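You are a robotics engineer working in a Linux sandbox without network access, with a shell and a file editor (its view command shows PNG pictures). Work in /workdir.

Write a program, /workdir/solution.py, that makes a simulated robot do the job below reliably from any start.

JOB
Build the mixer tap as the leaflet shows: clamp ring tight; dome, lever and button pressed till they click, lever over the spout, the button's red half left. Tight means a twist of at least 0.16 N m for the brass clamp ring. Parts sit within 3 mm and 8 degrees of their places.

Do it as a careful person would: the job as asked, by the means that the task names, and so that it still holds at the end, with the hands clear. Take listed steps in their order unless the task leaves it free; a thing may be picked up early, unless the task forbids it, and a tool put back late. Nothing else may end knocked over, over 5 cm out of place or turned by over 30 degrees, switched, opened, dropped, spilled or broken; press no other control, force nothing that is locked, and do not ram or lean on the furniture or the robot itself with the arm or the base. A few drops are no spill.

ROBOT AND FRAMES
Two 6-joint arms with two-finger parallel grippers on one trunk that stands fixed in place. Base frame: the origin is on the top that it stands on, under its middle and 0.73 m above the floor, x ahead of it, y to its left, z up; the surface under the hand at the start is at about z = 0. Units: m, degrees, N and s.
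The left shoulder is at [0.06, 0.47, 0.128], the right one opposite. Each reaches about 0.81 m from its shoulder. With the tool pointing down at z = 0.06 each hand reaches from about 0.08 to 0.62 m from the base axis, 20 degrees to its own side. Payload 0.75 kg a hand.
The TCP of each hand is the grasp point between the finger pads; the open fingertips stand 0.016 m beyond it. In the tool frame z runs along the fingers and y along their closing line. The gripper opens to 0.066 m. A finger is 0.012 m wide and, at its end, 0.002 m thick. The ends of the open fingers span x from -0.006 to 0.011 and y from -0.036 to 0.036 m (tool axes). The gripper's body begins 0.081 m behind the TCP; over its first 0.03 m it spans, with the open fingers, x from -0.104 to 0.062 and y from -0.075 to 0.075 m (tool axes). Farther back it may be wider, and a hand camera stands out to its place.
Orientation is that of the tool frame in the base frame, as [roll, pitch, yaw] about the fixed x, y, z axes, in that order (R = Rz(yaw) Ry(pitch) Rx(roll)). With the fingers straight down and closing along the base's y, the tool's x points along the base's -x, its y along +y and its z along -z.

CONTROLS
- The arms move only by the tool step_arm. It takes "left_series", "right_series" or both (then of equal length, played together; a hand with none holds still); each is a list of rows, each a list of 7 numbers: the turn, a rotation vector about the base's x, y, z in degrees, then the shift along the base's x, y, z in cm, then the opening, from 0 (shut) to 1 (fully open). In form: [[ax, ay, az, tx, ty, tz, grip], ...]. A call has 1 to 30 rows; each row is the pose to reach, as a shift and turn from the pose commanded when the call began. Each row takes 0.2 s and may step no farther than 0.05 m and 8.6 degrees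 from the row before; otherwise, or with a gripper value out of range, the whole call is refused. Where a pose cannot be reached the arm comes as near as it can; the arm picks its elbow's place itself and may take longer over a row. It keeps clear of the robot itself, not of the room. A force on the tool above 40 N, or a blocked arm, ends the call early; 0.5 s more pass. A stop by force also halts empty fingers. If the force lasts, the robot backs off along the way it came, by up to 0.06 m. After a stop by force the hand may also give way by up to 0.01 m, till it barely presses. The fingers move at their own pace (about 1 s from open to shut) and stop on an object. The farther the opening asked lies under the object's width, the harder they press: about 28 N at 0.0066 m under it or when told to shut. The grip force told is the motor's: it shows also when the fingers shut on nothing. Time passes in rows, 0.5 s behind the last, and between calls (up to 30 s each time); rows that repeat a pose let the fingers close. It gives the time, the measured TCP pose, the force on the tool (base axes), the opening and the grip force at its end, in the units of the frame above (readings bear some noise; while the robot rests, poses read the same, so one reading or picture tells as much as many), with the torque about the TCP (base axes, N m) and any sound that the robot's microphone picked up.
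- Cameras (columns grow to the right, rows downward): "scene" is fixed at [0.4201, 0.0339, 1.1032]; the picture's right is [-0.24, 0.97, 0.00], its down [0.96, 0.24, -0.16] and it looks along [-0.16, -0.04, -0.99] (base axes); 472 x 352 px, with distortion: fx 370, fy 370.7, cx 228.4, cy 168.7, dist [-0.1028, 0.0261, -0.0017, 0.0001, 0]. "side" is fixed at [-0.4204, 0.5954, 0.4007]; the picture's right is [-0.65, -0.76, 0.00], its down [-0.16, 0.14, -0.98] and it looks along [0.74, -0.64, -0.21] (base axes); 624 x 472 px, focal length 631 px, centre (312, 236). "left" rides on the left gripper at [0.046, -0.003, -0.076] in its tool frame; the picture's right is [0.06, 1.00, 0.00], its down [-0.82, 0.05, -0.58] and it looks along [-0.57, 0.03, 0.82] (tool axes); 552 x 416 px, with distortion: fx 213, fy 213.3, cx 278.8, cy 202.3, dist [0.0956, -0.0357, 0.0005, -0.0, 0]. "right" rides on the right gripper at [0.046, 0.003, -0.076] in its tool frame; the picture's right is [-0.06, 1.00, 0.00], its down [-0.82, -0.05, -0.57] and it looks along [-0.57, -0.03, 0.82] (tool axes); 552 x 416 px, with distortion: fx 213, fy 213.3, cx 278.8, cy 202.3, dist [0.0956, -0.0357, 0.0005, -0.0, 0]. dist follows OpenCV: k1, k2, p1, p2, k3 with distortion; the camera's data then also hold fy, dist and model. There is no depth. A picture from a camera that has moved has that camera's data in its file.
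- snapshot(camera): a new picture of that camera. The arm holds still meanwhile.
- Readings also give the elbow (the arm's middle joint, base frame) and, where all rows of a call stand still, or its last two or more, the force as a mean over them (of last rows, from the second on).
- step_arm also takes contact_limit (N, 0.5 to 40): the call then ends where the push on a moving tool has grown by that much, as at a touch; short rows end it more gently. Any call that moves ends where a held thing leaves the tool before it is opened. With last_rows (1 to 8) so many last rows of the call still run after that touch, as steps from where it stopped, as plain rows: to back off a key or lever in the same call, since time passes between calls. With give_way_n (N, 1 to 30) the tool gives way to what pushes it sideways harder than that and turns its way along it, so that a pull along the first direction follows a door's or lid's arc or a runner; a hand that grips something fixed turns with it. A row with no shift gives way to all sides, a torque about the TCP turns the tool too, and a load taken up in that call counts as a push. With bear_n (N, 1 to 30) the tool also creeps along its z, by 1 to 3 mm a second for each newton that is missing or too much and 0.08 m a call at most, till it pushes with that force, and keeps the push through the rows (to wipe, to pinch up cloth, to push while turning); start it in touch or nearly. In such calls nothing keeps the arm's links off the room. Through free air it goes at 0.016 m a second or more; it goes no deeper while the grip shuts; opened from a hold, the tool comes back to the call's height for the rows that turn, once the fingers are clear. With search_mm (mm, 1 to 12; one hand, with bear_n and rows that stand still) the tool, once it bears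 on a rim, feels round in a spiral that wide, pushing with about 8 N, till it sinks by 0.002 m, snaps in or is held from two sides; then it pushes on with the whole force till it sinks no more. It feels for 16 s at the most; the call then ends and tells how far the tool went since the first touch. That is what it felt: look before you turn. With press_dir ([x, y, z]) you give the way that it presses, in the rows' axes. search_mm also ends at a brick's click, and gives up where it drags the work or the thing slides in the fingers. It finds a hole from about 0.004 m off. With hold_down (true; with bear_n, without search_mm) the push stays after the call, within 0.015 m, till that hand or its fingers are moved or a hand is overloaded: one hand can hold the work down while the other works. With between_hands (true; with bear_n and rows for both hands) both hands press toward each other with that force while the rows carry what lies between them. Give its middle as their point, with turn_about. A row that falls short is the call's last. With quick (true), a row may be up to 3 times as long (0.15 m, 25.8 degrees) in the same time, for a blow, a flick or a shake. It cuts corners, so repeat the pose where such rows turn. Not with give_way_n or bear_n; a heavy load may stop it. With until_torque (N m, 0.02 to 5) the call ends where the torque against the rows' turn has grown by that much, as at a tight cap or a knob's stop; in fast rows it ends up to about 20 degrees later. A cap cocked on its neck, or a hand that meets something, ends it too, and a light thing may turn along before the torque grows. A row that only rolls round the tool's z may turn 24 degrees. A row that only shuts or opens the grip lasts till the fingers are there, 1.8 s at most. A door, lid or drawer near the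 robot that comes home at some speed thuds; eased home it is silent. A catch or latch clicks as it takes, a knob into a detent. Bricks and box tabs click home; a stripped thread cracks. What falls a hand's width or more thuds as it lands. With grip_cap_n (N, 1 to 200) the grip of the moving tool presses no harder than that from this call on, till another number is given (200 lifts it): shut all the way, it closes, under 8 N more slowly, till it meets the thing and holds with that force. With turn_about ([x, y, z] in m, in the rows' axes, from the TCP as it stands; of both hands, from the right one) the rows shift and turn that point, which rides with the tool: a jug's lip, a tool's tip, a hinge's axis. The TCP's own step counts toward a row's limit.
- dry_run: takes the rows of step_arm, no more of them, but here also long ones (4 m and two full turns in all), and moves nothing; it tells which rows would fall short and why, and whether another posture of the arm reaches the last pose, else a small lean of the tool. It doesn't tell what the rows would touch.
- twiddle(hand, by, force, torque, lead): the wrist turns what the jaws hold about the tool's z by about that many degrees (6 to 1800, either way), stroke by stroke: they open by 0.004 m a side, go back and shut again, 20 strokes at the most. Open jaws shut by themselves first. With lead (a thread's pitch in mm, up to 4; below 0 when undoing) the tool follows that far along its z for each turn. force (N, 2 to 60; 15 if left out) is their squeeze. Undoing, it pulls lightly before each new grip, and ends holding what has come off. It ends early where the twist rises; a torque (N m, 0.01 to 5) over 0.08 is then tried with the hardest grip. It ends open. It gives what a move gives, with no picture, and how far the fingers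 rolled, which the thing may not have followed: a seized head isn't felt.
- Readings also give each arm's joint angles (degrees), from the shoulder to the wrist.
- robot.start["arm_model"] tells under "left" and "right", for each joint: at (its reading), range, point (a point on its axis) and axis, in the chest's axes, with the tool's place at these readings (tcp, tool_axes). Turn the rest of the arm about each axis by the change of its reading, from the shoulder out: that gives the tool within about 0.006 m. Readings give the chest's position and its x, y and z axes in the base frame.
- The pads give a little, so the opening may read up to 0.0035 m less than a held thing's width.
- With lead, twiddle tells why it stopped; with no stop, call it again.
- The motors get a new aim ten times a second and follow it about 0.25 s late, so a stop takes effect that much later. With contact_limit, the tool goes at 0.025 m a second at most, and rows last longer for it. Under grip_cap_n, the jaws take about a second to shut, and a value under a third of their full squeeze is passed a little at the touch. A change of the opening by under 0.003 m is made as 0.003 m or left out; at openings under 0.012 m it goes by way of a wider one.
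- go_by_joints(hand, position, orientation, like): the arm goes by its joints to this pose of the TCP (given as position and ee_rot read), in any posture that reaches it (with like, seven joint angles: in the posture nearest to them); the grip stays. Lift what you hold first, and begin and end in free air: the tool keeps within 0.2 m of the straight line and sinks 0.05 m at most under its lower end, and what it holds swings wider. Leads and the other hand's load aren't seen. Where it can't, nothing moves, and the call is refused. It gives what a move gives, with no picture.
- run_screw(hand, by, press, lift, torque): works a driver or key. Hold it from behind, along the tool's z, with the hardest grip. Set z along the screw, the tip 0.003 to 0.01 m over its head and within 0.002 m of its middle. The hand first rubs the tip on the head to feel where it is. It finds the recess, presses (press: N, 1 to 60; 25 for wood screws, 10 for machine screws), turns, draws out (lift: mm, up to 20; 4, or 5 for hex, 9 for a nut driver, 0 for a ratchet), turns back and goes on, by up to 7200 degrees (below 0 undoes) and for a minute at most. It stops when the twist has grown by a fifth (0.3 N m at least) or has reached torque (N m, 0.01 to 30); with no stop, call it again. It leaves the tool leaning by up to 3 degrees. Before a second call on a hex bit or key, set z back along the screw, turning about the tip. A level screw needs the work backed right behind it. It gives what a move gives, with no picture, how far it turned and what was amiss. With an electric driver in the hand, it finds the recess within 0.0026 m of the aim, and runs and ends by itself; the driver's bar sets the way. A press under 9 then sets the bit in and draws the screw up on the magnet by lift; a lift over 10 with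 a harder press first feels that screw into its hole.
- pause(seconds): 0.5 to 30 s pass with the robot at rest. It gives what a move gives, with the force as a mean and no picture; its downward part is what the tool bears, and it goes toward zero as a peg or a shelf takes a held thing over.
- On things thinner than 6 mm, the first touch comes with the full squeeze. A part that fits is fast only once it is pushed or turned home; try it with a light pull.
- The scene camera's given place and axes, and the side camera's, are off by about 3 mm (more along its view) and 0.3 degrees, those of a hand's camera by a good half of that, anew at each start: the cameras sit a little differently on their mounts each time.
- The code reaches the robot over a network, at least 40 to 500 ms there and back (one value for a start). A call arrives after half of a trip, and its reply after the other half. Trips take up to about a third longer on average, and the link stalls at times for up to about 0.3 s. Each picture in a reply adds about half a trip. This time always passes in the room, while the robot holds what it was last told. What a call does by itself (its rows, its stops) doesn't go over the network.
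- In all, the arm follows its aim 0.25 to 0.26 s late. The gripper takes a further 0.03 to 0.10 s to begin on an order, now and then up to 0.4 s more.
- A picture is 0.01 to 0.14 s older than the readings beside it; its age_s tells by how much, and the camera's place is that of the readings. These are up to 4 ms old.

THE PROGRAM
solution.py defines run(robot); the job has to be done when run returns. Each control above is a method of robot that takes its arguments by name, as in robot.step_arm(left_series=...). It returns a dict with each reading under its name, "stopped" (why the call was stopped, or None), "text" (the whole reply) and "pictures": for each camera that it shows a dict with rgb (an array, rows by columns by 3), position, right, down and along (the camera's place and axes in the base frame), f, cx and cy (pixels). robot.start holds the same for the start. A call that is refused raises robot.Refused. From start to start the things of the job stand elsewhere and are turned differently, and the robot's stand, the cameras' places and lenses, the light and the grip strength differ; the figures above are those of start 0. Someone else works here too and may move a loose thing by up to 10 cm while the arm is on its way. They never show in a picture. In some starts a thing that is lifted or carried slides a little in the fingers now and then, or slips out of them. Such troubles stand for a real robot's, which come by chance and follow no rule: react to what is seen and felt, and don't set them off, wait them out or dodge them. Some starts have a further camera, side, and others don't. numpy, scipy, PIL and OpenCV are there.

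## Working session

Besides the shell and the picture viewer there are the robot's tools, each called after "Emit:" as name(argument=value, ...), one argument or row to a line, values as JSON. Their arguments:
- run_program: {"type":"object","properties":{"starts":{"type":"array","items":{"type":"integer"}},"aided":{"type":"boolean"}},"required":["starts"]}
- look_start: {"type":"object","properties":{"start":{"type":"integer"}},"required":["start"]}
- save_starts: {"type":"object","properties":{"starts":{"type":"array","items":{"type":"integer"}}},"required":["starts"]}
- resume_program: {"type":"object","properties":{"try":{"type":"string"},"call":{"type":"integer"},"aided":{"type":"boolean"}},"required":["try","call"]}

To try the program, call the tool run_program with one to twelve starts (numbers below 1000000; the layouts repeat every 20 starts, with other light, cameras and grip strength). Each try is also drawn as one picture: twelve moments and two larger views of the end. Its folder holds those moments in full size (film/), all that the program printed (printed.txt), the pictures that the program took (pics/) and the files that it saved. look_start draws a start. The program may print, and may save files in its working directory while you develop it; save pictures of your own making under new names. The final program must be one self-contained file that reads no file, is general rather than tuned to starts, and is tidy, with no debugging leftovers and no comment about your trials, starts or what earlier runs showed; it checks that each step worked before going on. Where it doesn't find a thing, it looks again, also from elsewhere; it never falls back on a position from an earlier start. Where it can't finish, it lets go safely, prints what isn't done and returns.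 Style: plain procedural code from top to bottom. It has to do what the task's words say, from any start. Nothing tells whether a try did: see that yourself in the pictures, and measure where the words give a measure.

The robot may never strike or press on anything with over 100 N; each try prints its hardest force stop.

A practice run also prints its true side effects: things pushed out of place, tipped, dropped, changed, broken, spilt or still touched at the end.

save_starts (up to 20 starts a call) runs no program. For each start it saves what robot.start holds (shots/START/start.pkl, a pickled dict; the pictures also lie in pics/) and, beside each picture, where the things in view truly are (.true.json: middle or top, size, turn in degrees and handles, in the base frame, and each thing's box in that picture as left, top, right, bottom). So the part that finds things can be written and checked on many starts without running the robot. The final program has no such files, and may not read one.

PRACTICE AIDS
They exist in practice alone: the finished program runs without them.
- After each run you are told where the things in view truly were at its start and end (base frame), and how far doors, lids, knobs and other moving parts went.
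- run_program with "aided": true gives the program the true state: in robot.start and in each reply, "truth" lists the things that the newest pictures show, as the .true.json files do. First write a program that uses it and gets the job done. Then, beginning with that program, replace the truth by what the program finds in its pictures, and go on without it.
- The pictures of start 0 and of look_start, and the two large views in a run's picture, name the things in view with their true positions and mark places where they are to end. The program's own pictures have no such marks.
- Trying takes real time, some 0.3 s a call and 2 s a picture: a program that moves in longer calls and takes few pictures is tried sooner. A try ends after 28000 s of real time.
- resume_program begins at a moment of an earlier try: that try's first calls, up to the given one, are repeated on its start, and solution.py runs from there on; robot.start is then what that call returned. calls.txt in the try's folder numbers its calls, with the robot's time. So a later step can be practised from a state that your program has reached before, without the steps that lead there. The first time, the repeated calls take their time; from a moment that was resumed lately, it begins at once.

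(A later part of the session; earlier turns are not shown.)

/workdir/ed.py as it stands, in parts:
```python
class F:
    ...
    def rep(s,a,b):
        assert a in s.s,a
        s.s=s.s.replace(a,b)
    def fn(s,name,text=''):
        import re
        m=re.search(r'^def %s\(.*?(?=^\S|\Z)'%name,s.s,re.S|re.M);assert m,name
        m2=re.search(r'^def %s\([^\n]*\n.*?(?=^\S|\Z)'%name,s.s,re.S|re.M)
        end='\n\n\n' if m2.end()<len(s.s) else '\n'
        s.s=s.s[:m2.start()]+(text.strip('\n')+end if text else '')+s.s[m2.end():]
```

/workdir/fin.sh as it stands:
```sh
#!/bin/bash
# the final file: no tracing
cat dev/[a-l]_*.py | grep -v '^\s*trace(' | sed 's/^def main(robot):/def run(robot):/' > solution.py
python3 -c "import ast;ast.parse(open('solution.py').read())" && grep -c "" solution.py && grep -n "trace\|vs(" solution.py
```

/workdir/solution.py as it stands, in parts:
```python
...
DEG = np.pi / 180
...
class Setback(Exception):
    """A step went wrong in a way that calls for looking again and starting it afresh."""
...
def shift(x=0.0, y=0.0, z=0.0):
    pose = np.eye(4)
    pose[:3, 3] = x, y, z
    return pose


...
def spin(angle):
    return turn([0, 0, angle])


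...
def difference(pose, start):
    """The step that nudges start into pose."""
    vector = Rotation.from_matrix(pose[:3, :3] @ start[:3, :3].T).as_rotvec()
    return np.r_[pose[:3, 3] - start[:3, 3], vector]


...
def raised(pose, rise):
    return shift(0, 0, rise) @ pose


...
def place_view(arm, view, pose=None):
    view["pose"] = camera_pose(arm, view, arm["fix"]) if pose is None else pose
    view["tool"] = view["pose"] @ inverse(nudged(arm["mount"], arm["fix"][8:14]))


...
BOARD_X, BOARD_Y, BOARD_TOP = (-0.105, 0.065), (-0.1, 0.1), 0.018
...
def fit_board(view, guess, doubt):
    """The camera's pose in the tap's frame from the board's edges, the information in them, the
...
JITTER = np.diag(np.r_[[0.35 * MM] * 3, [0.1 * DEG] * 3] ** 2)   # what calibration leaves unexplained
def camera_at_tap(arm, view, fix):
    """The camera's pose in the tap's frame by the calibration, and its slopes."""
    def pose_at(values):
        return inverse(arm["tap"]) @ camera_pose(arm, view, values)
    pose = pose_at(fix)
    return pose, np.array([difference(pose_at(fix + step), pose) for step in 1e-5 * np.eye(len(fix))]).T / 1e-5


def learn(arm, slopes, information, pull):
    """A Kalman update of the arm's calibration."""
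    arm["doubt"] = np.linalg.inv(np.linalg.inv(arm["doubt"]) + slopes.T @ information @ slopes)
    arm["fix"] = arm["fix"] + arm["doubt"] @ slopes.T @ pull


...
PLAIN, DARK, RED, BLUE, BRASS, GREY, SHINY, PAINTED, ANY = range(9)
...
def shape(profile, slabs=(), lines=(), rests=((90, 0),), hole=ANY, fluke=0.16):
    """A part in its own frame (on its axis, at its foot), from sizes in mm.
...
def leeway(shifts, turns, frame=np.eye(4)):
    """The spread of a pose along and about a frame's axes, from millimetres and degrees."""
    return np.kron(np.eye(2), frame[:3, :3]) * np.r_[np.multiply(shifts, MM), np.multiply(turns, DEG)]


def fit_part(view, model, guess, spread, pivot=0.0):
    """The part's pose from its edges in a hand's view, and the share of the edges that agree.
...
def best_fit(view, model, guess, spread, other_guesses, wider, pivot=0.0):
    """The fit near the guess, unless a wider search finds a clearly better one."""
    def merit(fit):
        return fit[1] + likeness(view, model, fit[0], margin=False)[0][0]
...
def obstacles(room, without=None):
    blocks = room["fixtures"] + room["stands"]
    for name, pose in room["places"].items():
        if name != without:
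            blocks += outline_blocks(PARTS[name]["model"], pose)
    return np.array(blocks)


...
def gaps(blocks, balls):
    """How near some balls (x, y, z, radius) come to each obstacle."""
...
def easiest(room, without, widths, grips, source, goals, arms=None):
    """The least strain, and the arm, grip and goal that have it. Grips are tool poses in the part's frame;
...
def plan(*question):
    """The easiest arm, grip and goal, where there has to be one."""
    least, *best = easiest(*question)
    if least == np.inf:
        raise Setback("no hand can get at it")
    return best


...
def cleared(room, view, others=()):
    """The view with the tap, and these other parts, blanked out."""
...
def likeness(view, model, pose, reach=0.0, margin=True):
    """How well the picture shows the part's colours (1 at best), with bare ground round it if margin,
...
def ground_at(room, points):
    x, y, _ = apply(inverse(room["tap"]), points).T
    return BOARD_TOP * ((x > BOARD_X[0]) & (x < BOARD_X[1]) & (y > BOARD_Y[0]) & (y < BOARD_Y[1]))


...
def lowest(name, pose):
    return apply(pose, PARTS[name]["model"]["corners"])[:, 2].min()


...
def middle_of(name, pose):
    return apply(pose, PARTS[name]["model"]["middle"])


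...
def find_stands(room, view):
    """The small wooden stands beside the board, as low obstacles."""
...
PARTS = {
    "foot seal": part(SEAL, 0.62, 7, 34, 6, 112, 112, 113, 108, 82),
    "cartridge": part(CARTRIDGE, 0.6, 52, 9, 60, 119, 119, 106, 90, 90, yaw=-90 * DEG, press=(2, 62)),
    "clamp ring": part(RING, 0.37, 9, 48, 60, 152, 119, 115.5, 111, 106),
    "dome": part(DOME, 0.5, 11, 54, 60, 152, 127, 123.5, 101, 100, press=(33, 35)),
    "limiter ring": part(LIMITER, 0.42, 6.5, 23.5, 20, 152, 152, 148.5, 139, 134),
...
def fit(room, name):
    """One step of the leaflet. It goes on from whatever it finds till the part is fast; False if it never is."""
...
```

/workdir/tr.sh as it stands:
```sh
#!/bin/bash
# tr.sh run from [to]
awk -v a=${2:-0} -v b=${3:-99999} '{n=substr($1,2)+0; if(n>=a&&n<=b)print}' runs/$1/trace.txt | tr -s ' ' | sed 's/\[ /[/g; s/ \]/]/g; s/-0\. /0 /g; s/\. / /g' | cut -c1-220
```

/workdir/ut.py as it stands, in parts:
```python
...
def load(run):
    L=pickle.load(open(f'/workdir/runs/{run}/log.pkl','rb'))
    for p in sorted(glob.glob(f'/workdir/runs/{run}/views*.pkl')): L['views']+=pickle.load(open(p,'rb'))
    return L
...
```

```bash
cd /workdir && ./tr.sh 035_start189 158 215; cat lg.py; python3 lg.py 035_start189 178 190
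```

```text
[158] on tap 0.842 0.802 [-0.3 -0.1 1.9 0 0.2 6.3] ERR [-0.8 -0.1 0.9] yaw 6 | true [0.5 0 91.] tilt 0
[158] STEP clamp ring
[158] plan left 0.0 lean 0.0 yaws None -60.0
[160] inspect clamp ring 0: 1.70 180: 1.16 ERR [1.5 0.5 0.1] yaw 0 | true [-18 180 0.] tilt 0
[160] plan left 0.728 lean 10.0 yaws -59.3 15.7
[162] sight 0.876 0.935 ERR [2.2 0.6 0.1] yaw 0 | true [-18 180 0.] tilt 0
[164] sight 0.784 0.802 ERR [2.2 0.9 0.2] yaw 0 | true [-18 180 0.] tilt 0
[170] sight 0.786 0.773 ERR [2.5 1 0.3] yaw 0 | true [-18 180 0.] tilt 0
[173] held 0.883 [-0.6 1.3 -0.1 -1 -0.7 0.] ERR [1.5 1.3 0.2] yaw 0 | true [-17 179 45.5] tilt 1
[176] held 0.892 [-1.8 -0.5 -0.3 0 -0.3 0.] ERR [-0.8 -0.2 0.4] yaw 0 | true [1 0 173.5] tilt 3
[178] held 0.874 [-1.5 -0.3 -0.4 0.4 -0.7 -0.] ERR [-0.4 0.2 0.1] yaw 0 | true [0 -1 126.5] tilt 2
[178] guide 0.6 [0.4 0.1] ERR [-0.3 0 -1.] yaw 6 | true [0.5 0 91.] tilt 0
[186] >> step_arm stopped in row 2 (left hand): the force on the tool passed its limit at 40 N (the readings are from after the stop); the commanded pose is now the measured one
[186] SETBACK clamp ring stopped in row 2 (left hand): the force on the tool passed its limit at 40 N (the readings are from after the stop); the commanded pose is now the measured one
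[188] plan left 0.1854 lean 11.7 yaws None -29.9
[194] plan left 0.0001 lean 0.0 yaws None -30.0
[196] inspect clamp ring 0: 1.55 ERR [2.2 -1.7 0.1] yaw 0 | true [72 294 0.] tilt 0
[196] plan left 0.735 lean 10.0 yaws -29.3 15.7
[198] sight 0.876 0.885 ERR [2.3 -0.6 0.3] yaw 0 | true [72 294 0.] tilt 0
[200] sight 0.879 0.718 ERR [2.7 -0.7 0.5] yaw 0 | true [72 294 0.] tilt 0
[203] sight 0.837 0.639 ERR [2.9 -0.6 0.8] yaw 0 | true [72 294 0.] tilt 0
[206] held 0.955 [-1.2 0.7 1.9 -0.6 -1.2 0.] ERR [1.8 -0.4 2.4] yaw 0 | true [72 294 44.] tilt 1
[209] held 0.865 [-1.5 -0.3 1.3 0.3 -0.6 -0.] ERR [-0.5 0.3 0.4] yaw 0 | true [-1 0 174.] tilt 1
[215] held 0.838 [-1.3 -0.3 1 0.5 -1 -0.] ERR [0 0.1 -0.2] yaw 0 | true [-1 0 127.] tilt 1
[215] guide 0.531 [0.7 -0.1] ERR [-0.1 -0.2 -0.5] yaw 6 | true [0.5 0 90.5] tilt 1
from ut import *
a=sys.argv;L=load(a[1])['log']
for l in L:
    if not int(a[2])<=l[0]<=int(a[3]): continue
    if l[1]=='snapshot': print(l[0],'snap');continue
    h='left' if 'left_series' in l[2] else 'right';r=l[3];rows=np.array(l[2].get(h+'_series',[[0]*7]))
    print(l[0],h[0],r['time_s'],len(rows),'d',rows[-1,3:6]*10,'rz %.0f'%rows[-1,2],'p',np.array(r[h+'_position'])*1000,'F',r[h+'_contact_force'],'w',r[h+'_width'],r[h+'_grip_force'],r.get('heard',''))
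178 snap
179 l 315.5 2 d [  0.4   1.7 -15.1] rz -0 p [240.1  -0.7 135.9] F [1.6, -1.1, -0.5] w 0.0467 32.5 
180 l 316.5 1 d [-0.  -4.   0.2] rz 0 p [240.   -1.5 136. ] F [-1.0, 2.8, -0.8] w 0.0467 31.8 
181 l 317.6 1 d [ 0.3 -0.8 -0. ] rz 0 p [240.4  -2.9 136.5] F [-0.8, 1.6, -1.4] w 0.0467 31.8 
182 l 318.8 2 d [ 0.  -0.1 -3.4] rz -0 p [241.2  -5.2 135.5] F [0.3, -0.4, 0.5] w 0.0467 31.8 
183 l 320.0 2 d [ 0.  -0.1 -2.1] rz 0 p [240.2  -4.  132.6] F [-1.7, 3.8, -1.2] w 0.0467 31.8 
184 l 321.2 2 d [ 0.  -0.  -2.1] rz 0 p [240.3  -4.  132.5] F [-1.2, 4.6, 1.4] w 0.0467 32.1 
185 l 322.5 2 d [ 0.  -0.  -2.1] rz -0 p [240.4  -4.  132.5] F [-0.7, 3.4, 2.2] w 0.0467 32.0 
186 l 324.0 2 d [ 0.  -0.  -2.1] rz 0 p [240.4  -2.2 127. ] F [0.1, 0.3, 2.7] w 0.0469 32.7 
187 l 325.4 3 d [0. 0. 0.] rz 0 p [240.2  -2.2 126.9] F [-0.3, 2.0, 0.2] w 0.0471 33.2 
188 l 327.3 5 d [-0.6 -0.6 48.4] rz 0 p [239.3  -3.6 173.9] F [-0.6, 4.2, -2.0] w 0.0471 32.5 
189 l 329.1 3 d [-1.   2.2 58.7] rz 0 p [239.9  -5.3 224.7] F [1.4, -4.5, -0.4] w 0.0471 33.2 
190 l 333.6 18 d [  75.7  292.1 -194.7] rz -48 p [312.3 289.7  44.1] F [2.6, -1.2, -0.9] w 0.0471 33.4 
```

```bash
cd /workdir && cat > t19.py <<'E'
from ut import *
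import pickle
for d in sorted(glob.glob('runs/%s_*'%sys.argv[1])):
    L=pickle.load(open(d+'/log.pkl','rb'))
    c0=L['rooms']['button'][0]
    out=[]
    for c,n,k,r in L['log']:
        if c>c0 and r.get('truth'):
            t={x['name']:x for x in r['truth']}
            b=t.get('hot and cold button'); l=t.get('tap lever')
            if b and b['centre'][2]>.15:
                s='%.0f/%s'%(b['yaw'],l and '%.0f'%l['yaw'])
                if not out or out[-1][1]!=s: out.append((c,s))
    print(d[5:],*['%d:%s'%x for x in out])
E
python3 t19.py 035; python3 t19.py 033
```

```text
035_start160 399:70/-89 400:-90/-89 436:-89/-89 489:-90/-90
035_start163 369:85/-90 370:-91/-90 372:-92/-90 376:-91/-90 390:-91/-91 391:-91/-90 408:-94/-90 421:-95/-90 428:-96/-90
035_start166 403:-122/-91 404:-90/-91 408:-89/-91 410:-90/-91 417:-89/-91 423:-90/-91 424:-89/-91 425:-90/-91 430:-90/-90 433:-85/-90 449:-82/-90 452:-89/-90 457:-90/-90 461:-89/-90 463:-89/-92 471:-90/-92
035_start168 451:-180/-92 452:-90/-92 456:-91/-92 458:-90/-92 479:-89/-92
035_start169 436:105/-91 437:-94/-91 439:-59/-91 443:-70/-91 444:-81/-91 445:-90/-91 455:-79/-91 456:-67/-91 457:-64/-91 459:-75/-91 460:-86/-91 461:-92/-91 469:-91/-91 472:-92/-91
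035_start170 428:-95/-90 429:-90/-90
035_start171 383:0/-91 412:-90/-91 414:-91/-91 415:-90/-91 417:-91/-91 421:-90/-91 422:-91/-91 425:-90/-91 427:-90/-90 433:-91/-90 443:-92/-90 444:-91/-90 445:-92/-90
035_start173 429:-162/-91 430:-90/-91 432:-88/-91 437:-87/-91 444:-87/-92 445:-86/-92 462:-87/-92 463:-86/-92
035_start175 447:146/-91 448:-88/-91 453:-89/-91 455:-88/-91 456:-89/-91 459:-88/-91 460:-89/-91 466:-87/-91 483:-86/-90 485:-87/-90
035_start178 536:-28/-90 568:-7/-90 569:-89/-90 571:-90/-90 572:-89/-90 599:-90/-90
035_start179 420:-162/-91 421:-90/-91 423:-88/-91 426:-89/-91 507:-90/-92
035_start189 555:104/-93 556:-90/-93 558:-73/-93 563:-84/-93 564:-88/-93 565:-89/-93 566:-89/-92
033_start124 409:-166/-89 440:-89/-89 441:-90/-89 444:-89/-89 445:-90/-89 460:-92/-89 517:-92/-90
033_start126 428:-122/-92 429:-90/-92 432:-89/-92 434:-90/-92
033_start135 524:147/-90 525:-89/-90 538:-88/-90
033_start141 447:0/-88 494:44/-88 549:20/-88 550:-88/-88 552:-90/-88 553:-91/-88 570:-92/-88 585:-91/-88 586:-92/-88
033_start147 432:-134/-91 433:-90/-91 435:-91/-91 443:-90/-91 512:-91/-91 513:-93/-93
033_start148 451:180/-89 452:-89/-89 454:-90/-89
033_start149 547:104/-90 548:-90/-90 550:-45/-90 553:-56/-90 554:-67/-90 555:-78/-90 556:-89/-90 557:-90/-90 566:-91/-90 575:-92/-90 576:-96/-90 583:-97/-90 760:-95/-89
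033_start151 451:-156/-89 452:-90/-89 454:-89/-89 455:-90/-89 464:-89/-89 467:-90/-89 470:-89/-89
033_start152 397:8/-88 398:-89/-88 414:-90/-88 517:-89/-87
033_start154 536:140/-90 537:-89/-90 539:-87/-90 541:-86/-90 542:-87/-90 551:-87/-89 552:-92/-89
033_start156 399:-134/-90 400:-89/-90 403:-90/-90 405:-89/-90 408:-90/-90 409:-89/-90 412:-90/-90 413:-89/-90 424:-90/-90 433:-89/-90 436:-90/-90 461:-90/-89 464:-90/-90 465:-86/-90 523:-87/-91
033_start157 488:61/-89 489:-89/-89 491:-90/-89 503:-83/-89 518:-83/-91 519:-84/-90 521:-89/-90 523:-87/-90 536:-87/-91 540:-87/-90 543:-88/-90 600:-91/-93
```

```bash
cd /workdir && cp -r dev old/dev_035 && ./fin.sh; awk 'length>120{print FILENAME":"FNR": "length}' solution.py; cat > lint.py <<'E'
import ast,sys,collections
src=open('solution.py').read();t=ast.parse(src)
loads=collections.Counter(n.id for n in ast.walk(t) if isinstance(n,ast.Name) and isinstance(n.ctx,ast.Load))
for n in t.body:
    if isinstance(n,(ast.FunctionDef,ast.ClassDef)):
        if loads[n.name]<1: print('unused def',n.name)
        elif loads[n.name]==1: print('once',n.name,end='; ')
    if isinstance(n,ast.Assign):
        for m in ast.walk(n):
            if isinstance(m,ast.Name) and isinstance(m.ctx,ast.Store) and not loads[m.id]: print('\nunused const',m.id)
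print()
import builtins
glob={m.id for n in t.body if isinstance(n,ast.Assign) for m in ast.walk(n) if isinstance(m,ast.Name) and isinstance(m.ctx,ast.Store)}|{n.name for n in t.body if isinstance(n,(ast.FunctionDef,ast.ClassDef))}|{(a.asname or a.name) for n in t.body if isinstance(n,(ast.Import,ast.ImportFrom)) for a in n.names}|set(dir(builtins))
for f in t.body:
    if isinstance(f,ast.FunctionDef):
        st={m.id for m in ast.walk(f) if isinstance(m,ast.Name) and isinstance(m.ctx,ast.Store)}|{a.arg for m in ast.walk(f) if isinstance(m,ast.arguments) for a in m.args+[x for x in (m.vararg,m.kwarg) if x]}|{m.name for m in ast.walk(f) if isinstance(m,(ast.FunctionDef,ast.ExceptHandler)) and m is not f and m.name}
        ld={m.id for m in ast.walk(f) if isinstance(m,ast.Name) and isinstance(m.ctx,ast.Load)}
        if st-ld-{'_'}: print(f.name,'unused',st-ld-{'_'})
        if ld-st-glob: print(f.name,'UNDEFINED',ld-st-glob)
        if (st&glob)-{'_'}: print(f.name,'shadows',(st&glob)-{'_'})
keys=collections.Counter(n.slice.value for n in ast.walk(t) if isinstance(n,ast.Subscript) and isinstance(n.slice,ast.Constant) and isinstance(n.slice.value,str) and isinstance(n.ctx,ast.Load))
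made={k.arg for n in ast.walk(t) if isinstance(n,ast.Call) and getattr(n.func,'id','')=='dict' for k in n.keywords}
print('keys never read',made-set(keys))
E
python3 lint.py
```

```text
1911
solution.py:581: 150
solution.py:596: 124
solution.py:1103: 124
solution.py:1138: 125
solution.py:1186: 124
solution.py:1561: 128
solution.py:1578: 122
solution.py:1631: 126
once new_arm; once hand_view; once sight_lines; unused def on_level
once board_outline; once warmth; once camera_at_tap; once sight_fingers; once visible_edges; once edge_strength; once outline_blocks; once elbow_ball; once plan; once tints; once stencil; once find_tap; once on_even_ground; once lug_signs; once survey; once inspect; once in_stand; once leads; once find_lug; once perches; once sight_in_tube; once sight_on_tap; once line_up; once put_on; once easiest_way; once set_upright; once bring; once screw_down; once is_placed; once fasten; once advance; once withdraw; unused def run

sight_board shadows {'calibrate'}
best_fit shadows {'fit'}
find_stands unused {'room'}
keys never read set()
```

```bash
cd /workdir && cat ed.py; grep -n "sight_board(\|find_stands(\|on_level\|sight_lines" dev/*.py *.py | grep -v "^solution"; for n in 581 596 1103 1138 1186 1561 1578 1631; do sed -n ${n}p solution.py; done
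```

```text
class F:
    def __init__(s,n):
        import glob
        s.p=glob.glob('/workdir/dev/%s*'%n)[0];s.s=open(s.p).read()
    def __enter__(s): return s
    def __exit__(s,t,*a):
        if t is None: open(s.p,'w').write(s.s)
    def rep(s,a,b):
        assert a in s.s,a
        s.s=s.s.replace(a,b)
    def fn(s,name,text=''):
        import re
        m=re.search(r'^def %s\(.*?(?=^\S|\Z)'%name,s.s,re.S|re.M);assert m,name
        m2=re.search(r'^def %s\([^\n]*\n.*?(?=^\S|\Z)'%name,s.s,re.S|re.M)
        end='\n\n\n' if m2.end()<len(s.s) else '\n'
        s.s=s.s[:m2.start()]+(text.strip('\n')+end if text else '')+s.s[m2.end():]
dev/a_core.py:349:def sight_lines(view, pixels):
dev/a_core.py:356:def on_level(view, pixels, height):
dev/a_core.py:357:    lines, origin = sight_lines(view, pixels), view["pose"][:3, 3]
dev/a_core.py:473:def sight_board(arm, view, slack=1.0, calibrate=True):
dev/e_find.py:243:def find_stands(room, view):
dev/g_steps.py:80:    sight_board(arm, view)
dev/g_steps.py:103:            seen += sight_board(arm, look(arm))
dev/g_steps.py:128:    room["stands"] = find_stands(room, cleared(room, scene))
dev/g_steps.py:223:            yield from (np.array([*stand[:2], 0.06]) for stand in find_stands(room, view))
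dev/g_steps.py:286:    sight_board(arm, view)
dev/g_steps.py:299:    sight_board(arm, view)
dims.py:21:                a=v['arm'];sight_board(a,w);P=tap_pose(a)
t10.py:6:    V=[V for V in L['views'] if V['call']==calls[0]][0];v=fl(V['view']);arm=V['arm'];sight_board(arm,v)
                middle=np.array([0, 0, faces[..., 2].max() / 2]), colours=np.array(colours), corners=np.unique(faces.reshape(-1, 3).round(5), axis=0))
LEVER = shape([(0, 9, SHINY, 0), (7, 9, GREY, 1), (18, 9, SHINY, 0), (18, 0, GREY, 1), (22, 0, ANY, 1), (22, 21.3, GREY, 1),
    return (clear or name == "waste rod") and len(set(ground_at(room, corners))) == 1 and lowest(name, pose) < 2 * BOARD_TOP
            if scores.max() > best[0] and gaps(np.array(room["fixtures"]), np.r_[middle_of(name, place), 0][None]).min() > 0:
    points = np.array([np.c_[radius * np.cos(angles), radius * np.sin(angles), 0 * angles + 14] for radius in (3, 4, 5, 6)])
                           [guess, view["tool"] @ held["pose"]], leeway((4, 0.6, 4), (1.5, 8, 2 * turning), frame), held["pad"])
        pose, share = fit_part(view, PARTS[guide]["model"], room["places"][guide], leeway((0.8, 0.8, 0.2), (0.1, 0.1, 1)))
    spots.sort(key=lambda spot: 0.1 * np.hypot(spot[0] - 0.3, abs(spot[1]) - 0.25) - min(gaps(blocks, spot[None]).min(), 0.1))
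```

```bash
cd /workdir && cat > /tmp/e1.py <<'E'
from ed import F
with F('a_') as f:
    f.fn('sight_lines'); f.fn('on_level')
    f.fn('sight_board','''
def sight_board(arm, view):
    """Places the view by the board in it and improves the calibration; False if it is not seen."""
    guess, slopes = camera_at_tap(arm, view, arm["fix"])
    pose, information, pull, count = fit_board(view, guess, slopes @ arm["doubt"] @ slopes.T + JITTER)
    if count < 35:
        return False
    soften = np.linalg.inv(np.eye(6) + information @ JITTER)
    learn(arm, slopes, soften @ information, soften @ (information @ difference(pose, guess) + pull))
    place_view(arm, view, arm["tap"] @ pose)
    return True
''')
    f.rep('''    for stage, reach in enumerate([None, 7, 4, 3]):''','''    for stage, reach in enumerate([40, 7, 4, 3]):''')
    f.rep('''        reach = reach or 40
''','')
with F('b_') as f:
    f.rep('''                rests=np.array(rests) * DEG, hole=hole, fluke=fluke,
                middle=np.array([0, 0, faces[..., 2].max() / 2]), colours=np.array(colours), corners=np.unique(faces.reshape(-1, 3).round(5), axis=0))''',
'''                colours=np.array(colours), corners=np.unique(faces.reshape(-1, 3).round(5), axis=0),
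                middle=np.array([0, 0, faces[..., 2].max() / 2]), rests=np.array(rests) * DEG, hole=hole, fluke=fluke)''')
    f.rep('''LEVER = shape([(0, 9, SHINY, 0), (7, 9, GREY, 1), (18, 9, SHINY, 0), (18, 0, GREY, 1), (22, 0, ANY, 1), (22, 21.3, GREY, 1),
               (20, 24, GREY, 1), (8.4, 24, ANY, 1), (8.4, 30, GREY, 1), (5.5, 30, GREY, 1), (4.3, 28.8, ANY, 1),
               (4.3, 24, ANY, 0), (0, 24, GREY, 0)], [(GREY, (-84, 7.2, 25, 28.4), (-20, 8.2, 18, 22))],''',
'''LEVER = shape([(0, 9, SHINY, 0), (7, 9, GREY, 1), (18, 9, SHINY, 0), (18, 0, GREY, 1), (22, 0, ANY, 1),
               (22, 21.3, GREY, 1), (20, 24, GREY, 1), (8.4, 24, ANY, 1), (8.4, 30, GREY, 1), (5.5, 30, GREY, 1),
               (4.3, 28.8, ANY, 1), (4.3, 24, ANY, 0), (0, 24, GREY, 0)],
              [(GREY, (-84, 7.2, 25, 28.4), (-20, 8.2, 18, 22))],''')
    f.rep('''    def merit(fit):
        return fit[1] + likeness(view, model, fit[0], margin=False)[0][0]''','''    def merit(found):
        pose, share = found
        return share + likeness(view, model, pose, margin=False)[0][0]''')
with F('d_') as f:
    f.fn('plan')
with F('e_') as f:
    f.rep('def find_stands(room, view):','def find_stands(view):')
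    f.rep('''    return (clear or name == "waste rod") and len(set(ground_at(room, corners))) == 1 and lowest(name, pose) < 2 * BOARD_TOP''',
'''    level = len(set(ground_at(room, corners))) == 1 and lowest(name, pose) < 2 * BOARD_TOP
    return level and (clear or name == "waste rod")''')
    f.rep('''            if scores.max() > best[0] and gaps(np.array(room["fixtures"]), np.r_[middle_of(name, place), 0][None]).min() > 0:''',
'''            middle = np.r_[middle_of(name, place), 0][None]
            if scores.max() > best[0] and gaps(np.array(room["fixtures"]), middle).min() > 0:''')
    f.rep('''    points = np.array([np.c_[radius * np.cos(angles), radius * np.sin(angles), 0 * angles + 14] for radius in (3, 4, 5, 6)])''',
'''    circle = np.c_[np.cos(angles), np.sin(angles), 0 * angles]
    points = np.array([radius * circle + [0, 0, 14] for radius in (3, 4, 5, 6)])''')
with F('g_') as f:
    f.rep('find_stands(room, cleared(room, scene))','find_stands(cleared(room, scene))')
    f.rep('find_stands(room, view)','find_stands(view)')
    f.rep('''    pose, share = best_fit(view, PARTS[held["name"]]["model"], guess, leeway((0.7, 0.5, 2), (1, 1.3, turning), frame),
                           [guess, view["tool"] @ held["pose"]], leeway((4, 0.6, 4), (1.5, 8, 2 * turning), frame), held["pad"])''',
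'''    spread, wider = leeway((0.7, 0.5, 2), (1, 1.3, turning), frame), leeway((4, 0.6, 4), (1.5, 8, 2 * turning), frame)
    pose, share = best_fit(view, PARTS[held["name"]]["model"], guess, spread, [guess, view["tool"] @ held["pose"]],
                           wider, held["pad"])''')
    f.rep('''        pose, share = fit_part(view, PARTS[guide]["model"], room["places"][guide], leeway((0.8, 0.8, 0.2), (0.1, 0.1, 1)))''',
'''        spread = leeway((0.8, 0.8, 0.2), (0.1, 0.1, 1))
        pose, share = fit_part(view, PARTS[guide]["model"], room["places"][guide], spread)''')
    f.rep('''    spots = [np.array([x, y, 0, 0]) for x in np.arange(0.1, 0.5, 0.05) for y in np.arange(-0.36, 0.37, 0.06)]
    blocks = obstacles(room, name)[1:]
    spots = [spot for spot in spots if gaps(blocks, spot[None]).min() > 0.04]
    spots.sort(key=lambda spot: 0.1 * np.hypot(spot[0] - 0.3, abs(spot[1]) - 0.25) - min(gaps(blocks, spot[None]).min(), 0.1))
''','''    blocks = obstacles(room, name)[1:]
    space = {(x, y): gaps(blocks, np.array([[x, y, 0, 0]])).min()
             for x in np.arange(0.1, 0.5, 0.05) for y in np.arange(-0.36, 0.37, 0.06)}
    spots = sorted((spot for spot in space if space[spot] > 0.04),
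                   key=lambda spot: 0.1 * np.hypot(spot[0] - 0.3, abs(spot[1]) - 0.25) - min(space[spot], 0.1))
''')
    f.rep('shift(*spot[:2]) @ spin(yaw) @ pose for spot','shift(*spot) @ spin(yaw) @ pose for spot')
    f.rep('''    arm, grip, _ = plan(room, name, width, grips, (raised(upright, 0.02), 0), [(raised(upright, 0.02), 0)])
''','''    above = (raised(upright, 0.02), 0)
    _, arm, grip, _ = easiest(room, name, width, grips, above, [above])
    if arm is None:
        raise Setback("no hand can get at it")
''')
E
PYTHONPATH=. python3 /tmp/e1.py && ./fin.sh; awk 'length>120{print FILENAME":"FNR": "length}' solution.py; python3 lint.py | grep -v "^once"; grep -n "#" solution.py | grep -v "# ---" | cut -c1-170
```

```text
1900

keys never read set()
94:PLAY = np.array([0.15, 0.55, 0.42, 0.2, 0.2, 0.2]) * DEG   # how far a moving joint trails its aim
95:STIFFNESS = np.array([43.0, 265.0, 227.0, 10.0, 37.0, 10.4])   # N m per radian
96:TOUCH = 4.0   # a push above this, in N, is more than friction
97:# What an arm calibrates, with the spread expected: joint offsets (6), bending of shoulder and
98:# elbow (2), the camera's place on the hand (6), and the arm's x, y and turn about the tap (3).
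117:    arm["limits"][4, 0] = 18 * DEG   # the wrist is kept bent, clear of its singular posture
396:# The tap's frame lies on its axis at table height, with the spout along -x.
443:JITTER = np.diag(np.r_[[0.35 * MM] * 3, [0.1 * DEG] * 3] ** 2)   # what calibration leaves unexplained
472:# The outline of the shut finger on the tool's +y side, as its camera sees it.
474:FINGERTIP = 0.016   # beyond the TCP
519:# Colours. PLAIN is table or wood, SHINY grey or dark, PAINTED red or blue, and ANY what a mirror may show.
813:    tip_gaps = gaps(blocks, placed[tips]) + 2.5 * MM   # the fingertips may brush things
911:TABLE_X, TABLE_Y = (-0.35, 0.3), (-0.52, 0.53)   # where things are looked for, in the tap's frame
912:MARGIN = 0.007   # of bare table or wood that is expected round a part
914:               ((0, 7, 18, 60), (57, 7, 18, 60))]   # body, spout and the rod's tube, as slabs
916:ROD_IN_STAND, STAND_TOP = 0.004, 0.034   # the heights of the rod's foot and of its stand
1212:# The parts that go on another part: which, and at what height on it.
1214:PAD = np.array([0.003, 0, 0.012])   # where the fingers touch, in the tool's frame
1218:RELEASE = 0.011   # how much wider than a part the fingers open to let it go
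1353:        share = 0.5 if name == "waste rod" else share   # a thin mirror's edges tell little
1370:    if name == "clamp ring":   # upturned, it still looks much like an upright one
1512:    if name == "cartridge" and width == spec["width"]:   # the fingers square its stem up
1519:    if name == "waste rod" and tilt(pose) < FALLEN:   # the mouth of its stand sets it straight in the fingers
1541:    frame = guess @ spin(np.arctan2(-held["anchor"][1, 0], held["anchor"][1, 1]))   # y along the closing line
1809:    if name == "foot seal":   # the cartridge pushes it down the bore
1811:    slack = min(3.5 + room["times"][name, "taken"], 6.5) if name == "button" else 12   # the others are keyed
```

Emit:
run_program(
  starts=[220,221,222,223,224,225,226,227,228,229],
)

```text
start 220: the program ran to its end; ended at 1154 s after 687 calls; force stops 1, the hardest at 41 N; side effects: none; picture: runs/036_start220/film.png
truly, at the start (base frame, m): rubber foot seal middle [0.458, -0.016, 0.004], turned 137.0 degrees; tap cartridge middle [0.458, 0.241, 0.031], turned -145.0 degrees; red limiter ring middle [0.373, 0.17, 0.005], turned -56.0 degrees; pop-up waste rod middle [0.415, -0.2, 0.049], turned -90.0 degrees; brass clamp ring middle [0.213, 0.379, 0.01], turned -87.0 degrees; chrome dome middle [0.246, -0.185, 0.018], turned -20.0 degrees; tap lever middle [0.348, -0.364, 0.015], turned -176.0 degrees; hot and cold button middle [0.415, -0.29, 0.007], turned 70.0 degrees; mixer tap leaflet middle [0.612, 0.02, 0.133], turned -87.0 degrees
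truly, at the end (base frame, m): rubber foot seal middle [0.336, 0.001, 0.086], turned 119.0 degrees; tap cartridge middle [0.336, 0.001, 0.121], turned -89.0 degrees; red limiter ring middle [0.335, 0.0, 0.138], turned 87.0 degrees; pop-up waste rod middle [0.385, 0.0, 0.063], turned 68.0 degrees; brass clamp ring middle [0.335, 0.0, 0.116], turned 98.0 degrees; chrome dome middle [0.335, 0.0, 0.118], turned 172.0 degrees; tap lever middle [0.304, -0.002, 0.15], turned -85.0 degrees; hot and cold button middle [0.335, 0.001, 0.166], turned -87.0 degrees
cartridge: stopped in row 2 (left hand): the force on the tool passed its limit at 41 N (the readings are from after the stop); the commanded pose is now the measured one
The tap is built.

start 221: the program ran to its end; ended at 1051 s after 577 calls; force stops 0; side effects: none; picture: runs/036_start221/film.png
truly, at the start (base frame, m): rubber foot seal middle [0.534, 0.051, 0.004], turned 113.0 degrees; tap cartridge middle [0.348, 0.382, 0.031], turned 97.0 degrees; red limiter ring middle [0.075, 0.178, 0.005], turned 116.0 degrees; pop-up waste rod middle [0.465, -0.15, 0.049], turned -90.0 degrees; brass clamp ring middle [0.298, 0.276, 0.01], turned -21.0 degrees; chrome dome middle [0.318, -0.115, 0.018], turned 9.0 degrees; tap lever middle [0.466, -0.287, 0.015], turned 71.0 degrees; hot and cold button middle [0.473, -0.095, 0.007], turned -167.0 degrees; mixer tap leaflet middle [0.68, 0.062, 0.133], turned -92.0 degrees
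truly, at the end (base frame, m): rubber foot seal middle [0.385, 0.05, 0.086], turned 128.0 degrees; tap cartridge middle [0.386, 0.051, 0.121], turned -89.0 degrees; red limiter ring middle [0.384, 0.051, 0.138], turned -62.0 degrees; pop-up waste rod middle [0.435, 0.05, 0.063], turned 50.0 degrees; brass clamp ring middle [0.385, 0.05, 0.116], turned 170.0 degrees; chrome dome middle [0.385, 0.05, 0.118], turned 57.0 degrees; tap lever middle [0.353, 0.05, 0.15], turned -89.0 degrees; hot and cold button middle [0.384, 0.051, 0.166], turned -90.0 degrees
waste rod: it has moved
The tap is built.

start 222: the program ran to its end; ended at 1378 s after 677 calls; force stops 1, the hardest at 48 N; side effects: none; picture: runs/036_start222/film.png
truly, at the start (base frame, m): rubber foot seal middle [0.091, 0.124, 0.004], turned 138.0 degrees; tap cartridge middle [0.286, 0.096, 0.031], turned -111.0 degrees; red limiter ring middle [0.223, 0.219, 0.005], turned 48.0 degrees; pop-up waste rod middle [0.265, -0.2, 0.049], turned -90.0 degrees; brass clamp ring middle [0.273, 0.329, 0.01], turned -174.0 degrees; chrome dome middle [0.084, -0.167, 0.018], turned 89.0 degrees; tap lever middle [0.228, -0.351, 0.015], turned -117.0 degrees; hot and cold button middle [0.252, -0.274, 0.007], turned 72.0 degrees; mixer tap leaflet middle [0.463, 0.075, 0.133], turned -99.0 degrees
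truly, at the end (base frame, m): rubber foot seal middle [0.185, 0.001, 0.086], turned 152.0 degrees; tap cartridge middle [0.187, 0.0, 0.121], turned -93.0 degrees; red limiter ring middle [0.185, 0.0, 0.138], turned 18.0 degrees; pop-up waste rod middle [0.263, -0.198, 0.049], turned -79.0 degrees; brass clamp ring middle [0.185, 0.0, 0.116], turned -145.0 degrees; chrome dome middle [0.185, 0.0, 0.118], turned 0.0 degrees; tap lever middle [0.154, 0.0, 0.15], turned -89.0 degrees; hot and cold button middle [0.458, -0.244, 0.009], turned -164.0 degrees; mixer tap leaflet middle [0.463, 0.075, 0.133], turned -99.0 degrees
clamp ring: out of reach
button: stopped in row 15 (right hand): the force on the tool passed its limit at 48 N (the readings are from after the stop); the commanded pose is now the measured one
button: the fingers did not get round it
button: the fingers did not get round it
button: the fingers did not get round it
button: the fingers did not get round it
button: the fingers did not get round it
button: out of reach
button: no hand can get at it
button: it is nowhere to be seen
button: out of reach
button: out of reach
button: out of reach
button: out of reach
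button: it is nowhere to be seen
Not done: button, waste rod

start 223: the program ran to its end; ended at 1572 s after 1238 calls; force stops 0; side effects: none; picture: runs/036_start223/film.png
truly, at the start (base frame, m): rubber foot seal middle [0.048, 0.216, 0.004], turned -167.0 degrees; tap cartridge middle [0.269, 0.312, 0.031], turned 130.0 degrees; red limiter ring middle [0.154, 0.335, 0.005], turned -111.0 degrees; pop-up waste rod middle [0.265, -0.15, 0.049], turned -90.0 degrees; brass clamp ring middle [0.249, 0.219, 0.01], turned -85.0 degrees; chrome dome middle [0.036, -0.102, 0.018], turned 96.0 degrees; tap lever middle [0.266, -0.228, 0.015], turned 109.0 degrees; hot and cold button middle [0.309, -0.075, 0.007], turned 85.0 degrees; mixer tap leaflet middle [0.451, 0.125, 0.133], turned -88.0 degrees
truly, at the end (base frame, m): rubber foot seal middle [0.185, 0.05, 0.086], turned -165.0 degrees; tap cartridge middle [0.187, 0.05, 0.121], turned -94.0 degrees; pop-up waste rod middle [0.235, 0.05, 0.063], turned 140.0 degrees; brass clamp ring middle [0.185, 0.05, 0.116], turned -176.0 degrees; chrome dome middle [0.185, 0.05, 0.118], turned 7.0 degrees; tap lever middle [0.154, 0.051, 0.15], turned -92.0 degrees; hot and cold button middle [0.185, 0.05, 0.166], turned -91.0 degrees; mixer tap leaflet middle [0.451, 0.125, 0.133], turned -88.0 degrees
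clamp ring: it has turned in the fingers
clamp ring: it has turned in the fingers
clamp ring: it has turned in the fingers
clamp ring: it does not go in
clamp ring: it does not go in
clamp ring: it does not go in
clamp ring: it does not go in
clamp ring: it does not go in
clamp ring: it does not go in
clamp ring: it is nowhere to be seen
The tap is built.

start 224: the program ran to its end; ended at 853 s after 576 calls; force stops 0; side effects: none; picture: runs/036_start224/film.png
truly, at the start (base frame, m): rubber foot seal middle [0.321, 0.203, 0.004], turned 9.0 degrees; tap cartridge middle [0.292, 0.371, 0.031], turned -89.0 degrees; red limiter ring middle [0.425, 0.051, 0.005], turned 95.0 degrees; pop-up waste rod middle [0.365, -0.15, 0.049], turned -90.0 degrees; brass clamp ring middle [0.134, 0.268, 0.01], turned -27.0 degrees; chrome dome middle [0.215, -0.197, 0.018], turned -148.0 degrees; tap lever middle [0.289, -0.376, 0.015], turned -89.0 degrees; hot and cold button middle [0.424, -0.189, 0.007], turned -166.0 degrees; mixer tap leaflet middle [0.562, 0.056, 0.133], turned -87.0 degrees
truly, at the end (base frame, m): rubber foot seal middle [0.285, 0.05, 0.086], turned 7.0 degrees; tap cartridge middle [0.286, 0.05, 0.121], turned -92.0 degrees; red limiter ring middle [0.284, 0.051, 0.138], turned 18.0 degrees; pop-up waste rod middle [0.335, 0.05, 0.063], turned 38.0 degrees; brass clamp ring middle [0.285, 0.05, 0.116], turned -86.0 degrees; chrome dome middle [0.285, 0.05, 0.118], turned -13.0 degrees; tap lever middle [0.253, 0.05, 0.15], turned -90.0 degrees; hot and cold button middle [0.284, 0.05, 0.166], turned -87.0 degrees
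dome: it has moved
The tap is built.

start 225: the program ran to its end; ended at 835 s after 555 calls; force stops 4, the hardest at 56 N; side effects: none; picture: runs/036_start225/film.png
truly, at the start (base frame, m): rubber foot seal middle [0.445, 0.378, 0.004], turned 38.0 degrees; tap cartridge middle [0.414, 0.165, 0.031], turned -46.0 degrees; red limiter ring middle [0.206, 0.268, 0.005], turned 67.0 degrees; pop-up waste rod middle [0.415, -0.2, 0.049], turned -90.0 degrees; brass clamp ring middle [0.131, 0.124, 0.01], turned 131.0 degrees; chrome dome middle [0.178, -0.218, 0.018], turned -99.0 degrees; tap lever middle [0.454, -0.401, 0.015], turned -35.0 degrees; hot and cold button middle [0.288, -0.145, 0.007], turned -40.0 degrees; mixer tap leaflet middle [0.593, 0.094, 0.133], turned -85.0 degrees
truly, at the end (base frame, m): rubber foot seal middle [0.335, 0.0, 0.086], turned 85.0 degrees; tap cartridge middle [0.336, 0.0, 0.121], turned -93.0 degrees; red limiter ring middle [0.334, -0.001, 0.138], turned -155.0 degrees; pop-up waste rod middle [0.385, 0.0, 0.063], turned -83.0 degrees; brass clamp ring middle [0.335, 0.0, 0.116], turned 44.0 degrees; chrome dome middle [0.335, 0.0, 0.118], turned 95.0 degrees; tap lever middle [0.303, 0.0, 0.15], turned -92.0 degrees; hot and cold button middle [0.334, 0.0, 0.166], turned -91.0 degrees
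clamp ring: stopped in row 1 (left hand): the force on the tool passed its limit at 40 N (the readings are from after the stop); the commanded pose is now the measured one
The tap is built.

start 226: the program ran to its end; ended at 760 s after 508 calls; force stops 0; side effects: none; picture: runs/036_start226/film.png
truly, at the start (base frame, m): rubber foot seal middle [0.238, 0.424, 0.004], turned 43.0 degrees; tap cartridge middle [0.253, 0.278, 0.031], turned 7.0 degrees; red limiter ring middle [0.23, 0.216, 0.005], turned 20.0 degrees; pop-up waste rod middle [0.265, -0.15, 0.049], turned -90.0 degrees; brass clamp ring middle [0.316, 0.006, 0.01], turned -116.0 degrees; chrome dome middle [-0.082, -0.077, 0.018], turned 41.0 degrees; tap lever middle [0.204, -0.343, 0.015], turned 42.0 degrees; hot and cold button middle [0.072, -0.226, 0.007], turned -122.0 degrees; mixer tap leaflet middle [0.481, 0.087, 0.133], turned -90.0 degrees
truly, at the end (base frame, m): rubber foot seal middle [0.185, 0.05, 0.086], turned -16.0 degrees; tap cartridge middle [0.186, 0.05, 0.121], turned -90.0 degrees; red limiter ring middle [0.185, 0.05, 0.138], turned -6.0 degrees; pop-up waste rod middle [0.235, 0.05, 0.063], turned 172.0 degrees; brass clamp ring middle [0.185, 0.05, 0.116], turned -115.0 degrees; chrome dome middle [0.185, 0.05, 0.118], turned 71.0 degrees; tap lever middle [0.154, 0.05, 0.15], turned -90.0 degrees; hot and cold button middle [0.185, 0.05, 0.166], turned -87.0 degrees; mixer tap leaflet middle [0.481, 0.087, 0.133], turned -90.0 degrees
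The tap is built.

start 227: the program ran to its end; ended at 875 s after 612 calls; force stops 0; side effects: none; picture: runs/036_start227/film.png
truly, at the start (base frame, m): rubber foot seal middle [0.443, 0.031, 0.004], turned 41.0 degrees; tap cartridge middle [0.252, 0.215, 0.031], turned 28.0 degrees; red limiter ring middle [0.332, 0.338, 0.005], turned 52.0 degrees; pop-up waste rod middle [0.415, -0.2, 0.049], turned -90.0 degrees; brass clamp ring middle [0.45, 0.175, 0.01], turned -26.0 degrees; chrome dome middle [0.218, -0.15, 0.018], turned 63.0 degrees; tap lever middle [0.209, -0.415, 0.015], turned -151.0 degrees; hot and cold button middle [0.479, -0.132, 0.007], turned -134.0 degrees; mixer tap leaflet middle [0.647, -0.081, 0.133], turned -91.0 degrees
truly, at the end (base frame, m): rubber foot seal middle [0.335, 0.0, 0.086], turned -20.0 degrees; tap cartridge middle [0.336, 0.001, 0.121], turned -90.0 degrees; red limiter ring middle [0.334, 0.001, 0.139], turned 175.0 degrees; pop-up waste rod middle [0.385, 0.0, 0.063], turned -81.0 degrees; brass clamp ring middle [0.335, 0.0, 0.116], turned -102.0 degrees; chrome dome middle [0.335, 0.0, 0.118], turned -118.0 degrees; tap lever middle [0.303, 0.001, 0.15], turned -90.0 degrees; hot and cold button middle [0.334, 0.001, 0.166], turned -86.0 degrees
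The tap is built.

start 228: the program ran to its end; ended at 847 s after 540 calls; force stops 0; side effects: none; picture: runs/036_start228/film.png
truly, at the start (base frame, m): rubber foot seal middle [0.295, 0.281, 0.004], turned 111.0 degrees; tap cartridge middle [0.453, 0.263, 0.031], turned -80.0 degrees; red limiter ring middle [0.045, 0.224, 0.005], turned -145.0 degrees; pop-up waste rod middle [0.415, -0.1, 0.049], turned -90.0 degrees; brass clamp ring middle [0.383, 0.277, 0.01], turned 3.0 degrees; chrome dome middle [0.128, -0.033, 0.018], turned 70.0 degrees; tap lever middle [0.265, -0.251, 0.015], turned -33.0 degrees; hot and cold button middle [0.307, -0.112, 0.007], turned 126.0 degrees
truly, at the end (base frame, m): rubber foot seal middle [0.335, 0.1, 0.086], turned 81.0 degrees; tap cartridge middle [0.337, 0.1, 0.121], turned -90.0 degrees; red limiter ring middle [0.335, 0.099, 0.138], turned -57.0 degrees; pop-up waste rod middle [0.385, 0.1, 0.063], turned 177.0 degrees; brass clamp ring middle [0.335, 0.1, 0.116], turned -12.0 degrees; chrome dome middle [0.335, 0.1, 0.118], turned 99.0 degrees; tap lever middle [0.304, 0.1, 0.15], turned -91.0 degrees; hot and cold button middle [0.335, 0.1, 0.166], turned -89.0 degrees
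lever: it has moved
The tap is built.

start 229: the program ran to its end; ended at 1107 s after 632 calls; force stops 0; side effects: none; picture: runs/036_start229/film.png
truly, at the start (base frame, m): rubber foot seal middle [0.38, 0.049, 0.004], turned 6.0 degrees; tap cartridge middle [0.296, 0.155, 0.031], turned -58.0 degrees; red limiter ring middle [0.092, 0.015, 0.005], turned -124.0 degrees; pop-up waste rod middle [0.315, -0.2, 0.049], turned -90.0 degrees; brass clamp ring middle [0.217, 0.18, 0.01], turned -146.0 degrees; chrome dome middle [0.071, -0.24, 0.018], turned -163.0 degrees; tap lever middle [0.415, -0.225, 0.015], turned 54.0 degrees; hot and cold button middle [0.361, -0.041, 0.007], turned 104.0 degrees; mixer tap leaflet middle [0.539, 0.075, 0.133], turned -86.0 degrees
truly, at the end (base frame, m): rubber foot seal middle [0.235, 0.001, 0.086], turned -42.0 degrees; tap cartridge middle [0.236, 0.0, 0.121], turned -89.0 degrees; red limiter ring middle [0.234, -0.001, 0.138], turned -52.0 degrees; pop-up waste rod middle [0.285, 0.0, 0.063], turned 94.0 degrees; brass clamp ring middle [0.235, 0.0, 0.116], turned 168.0 degrees; chrome dome middle [0.235, 0.0, 0.118], turned 62.0 degrees; tap lever middle [0.203, -0.001, 0.15], turned -89.0 degrees; hot and cold button middle [0.234, 0.0, 0.166], turned -90.0 degrees; mixer tap leaflet middle [0.539, 0.075, 0.133], turned -86.0 degrees
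The tap is built.
```

```bash
cd /workdir && cp solution.py old/safe/solution_036.py; ls runs/036_start222 runs/036_start222/pics | head -20; ls runs/036_start222/pics | tail -5; grep -n snapshot runs/036_start222/calls.txt | wc -l; head -5 runs/036_start222/calls.txt; cat ut.py
```

```text
runs/036_start222:
calls.txt
film
film.png
pics
printed.txt
solution.py

runs/036_start222/pics:
000_left.json
000_left.png
000_right.json
000_right.png
000_scene.json
000_scene.png
000_side.json
000_side.png
003_scene.json
003_scene.png
004_right.json
724_left.png
726_left.json
726_left.png
728_left.json
728_left.png
187
1 2.7 s step_arm
2 4.2 s step_arm
3 4.5 s snapshot
4 5.6 s snapshot
5 11.5 s step_arm
import sys,pickle,glob,json,os
import numpy as np,cv2
from mont import mont
for f in sorted(glob.glob('/workdir/dev/[a-y]_*.py')): exec(compile(open(f).read(),f,'exec'))
np.set_printoptions(suppress=True,precision=1,linewidth=200)
VERB=[0]
def trace(*a):
    if VERB[0]: print(*a)
def load(run):
    L=pickle.load(open(f'/workdir/runs/{run}/log.pkl','rb'))
    for p in sorted(glob.glob(f'/workdir/runs/{run}/views*.pkl')): L['views']+=pickle.load(open(p,'rb'))
    return L
def fl(v):
    v=dict(v);v['rgb']=v['rgb'].astype(np.float32);return v
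def zoom(v,c,r,out=380,pts=None,gain=1,text=None,px=None):
    uv=project(v,np.array(c,float)) if len(c)==3 else np.array(c,float)
    if len(c)==3: r=r*v['focal'][0]/apply(inverse(v['pose']),c)[2]
    s=out/(2*r);M=np.array([[s,0,out/2-s*uv[0]],[0,s,out/2-s*uv[1]]])
    im=cv2.warpAffine(np.clip(v['rgb'][...,::-1]*float(gain),0,255).astype(np.uint8),M,(out,out),flags=cv2.INTER_CUBIC)
    for P,col in zip([project(v,p) for p in pts or []]+list(px or []),[(0,255,0),(255,0,255),(0,255,255),(0,0,255)]):
        for q in (P*s+M[:,2]):
            if np.abs(q).max()<2000: cv2.circle(im,tuple(np.round(q*16).astype(int)),14,col,-1,cv2.LINE_AA,4)
    if text: cv2.putText(im,str(text),(3,13),0,0.42,(0,255,255),1)
    return im
def truth(i):
    T={}
    for f in glob.glob(f'/workdir/shots/{i%20}/pics/*.true.json'):
        for t in json.load(open(f))['things']: T[t['name']]=t
    return T
exec(open('/workdir/dev/z_dbg.py').read().split('finally: dump()')[1]);TRUTH={};STATE={}
def tr(V,n):
    t=[t for t in V['truth'] or [] if t['name']==N.get(n,n)]
    return t[0] if t else None
```

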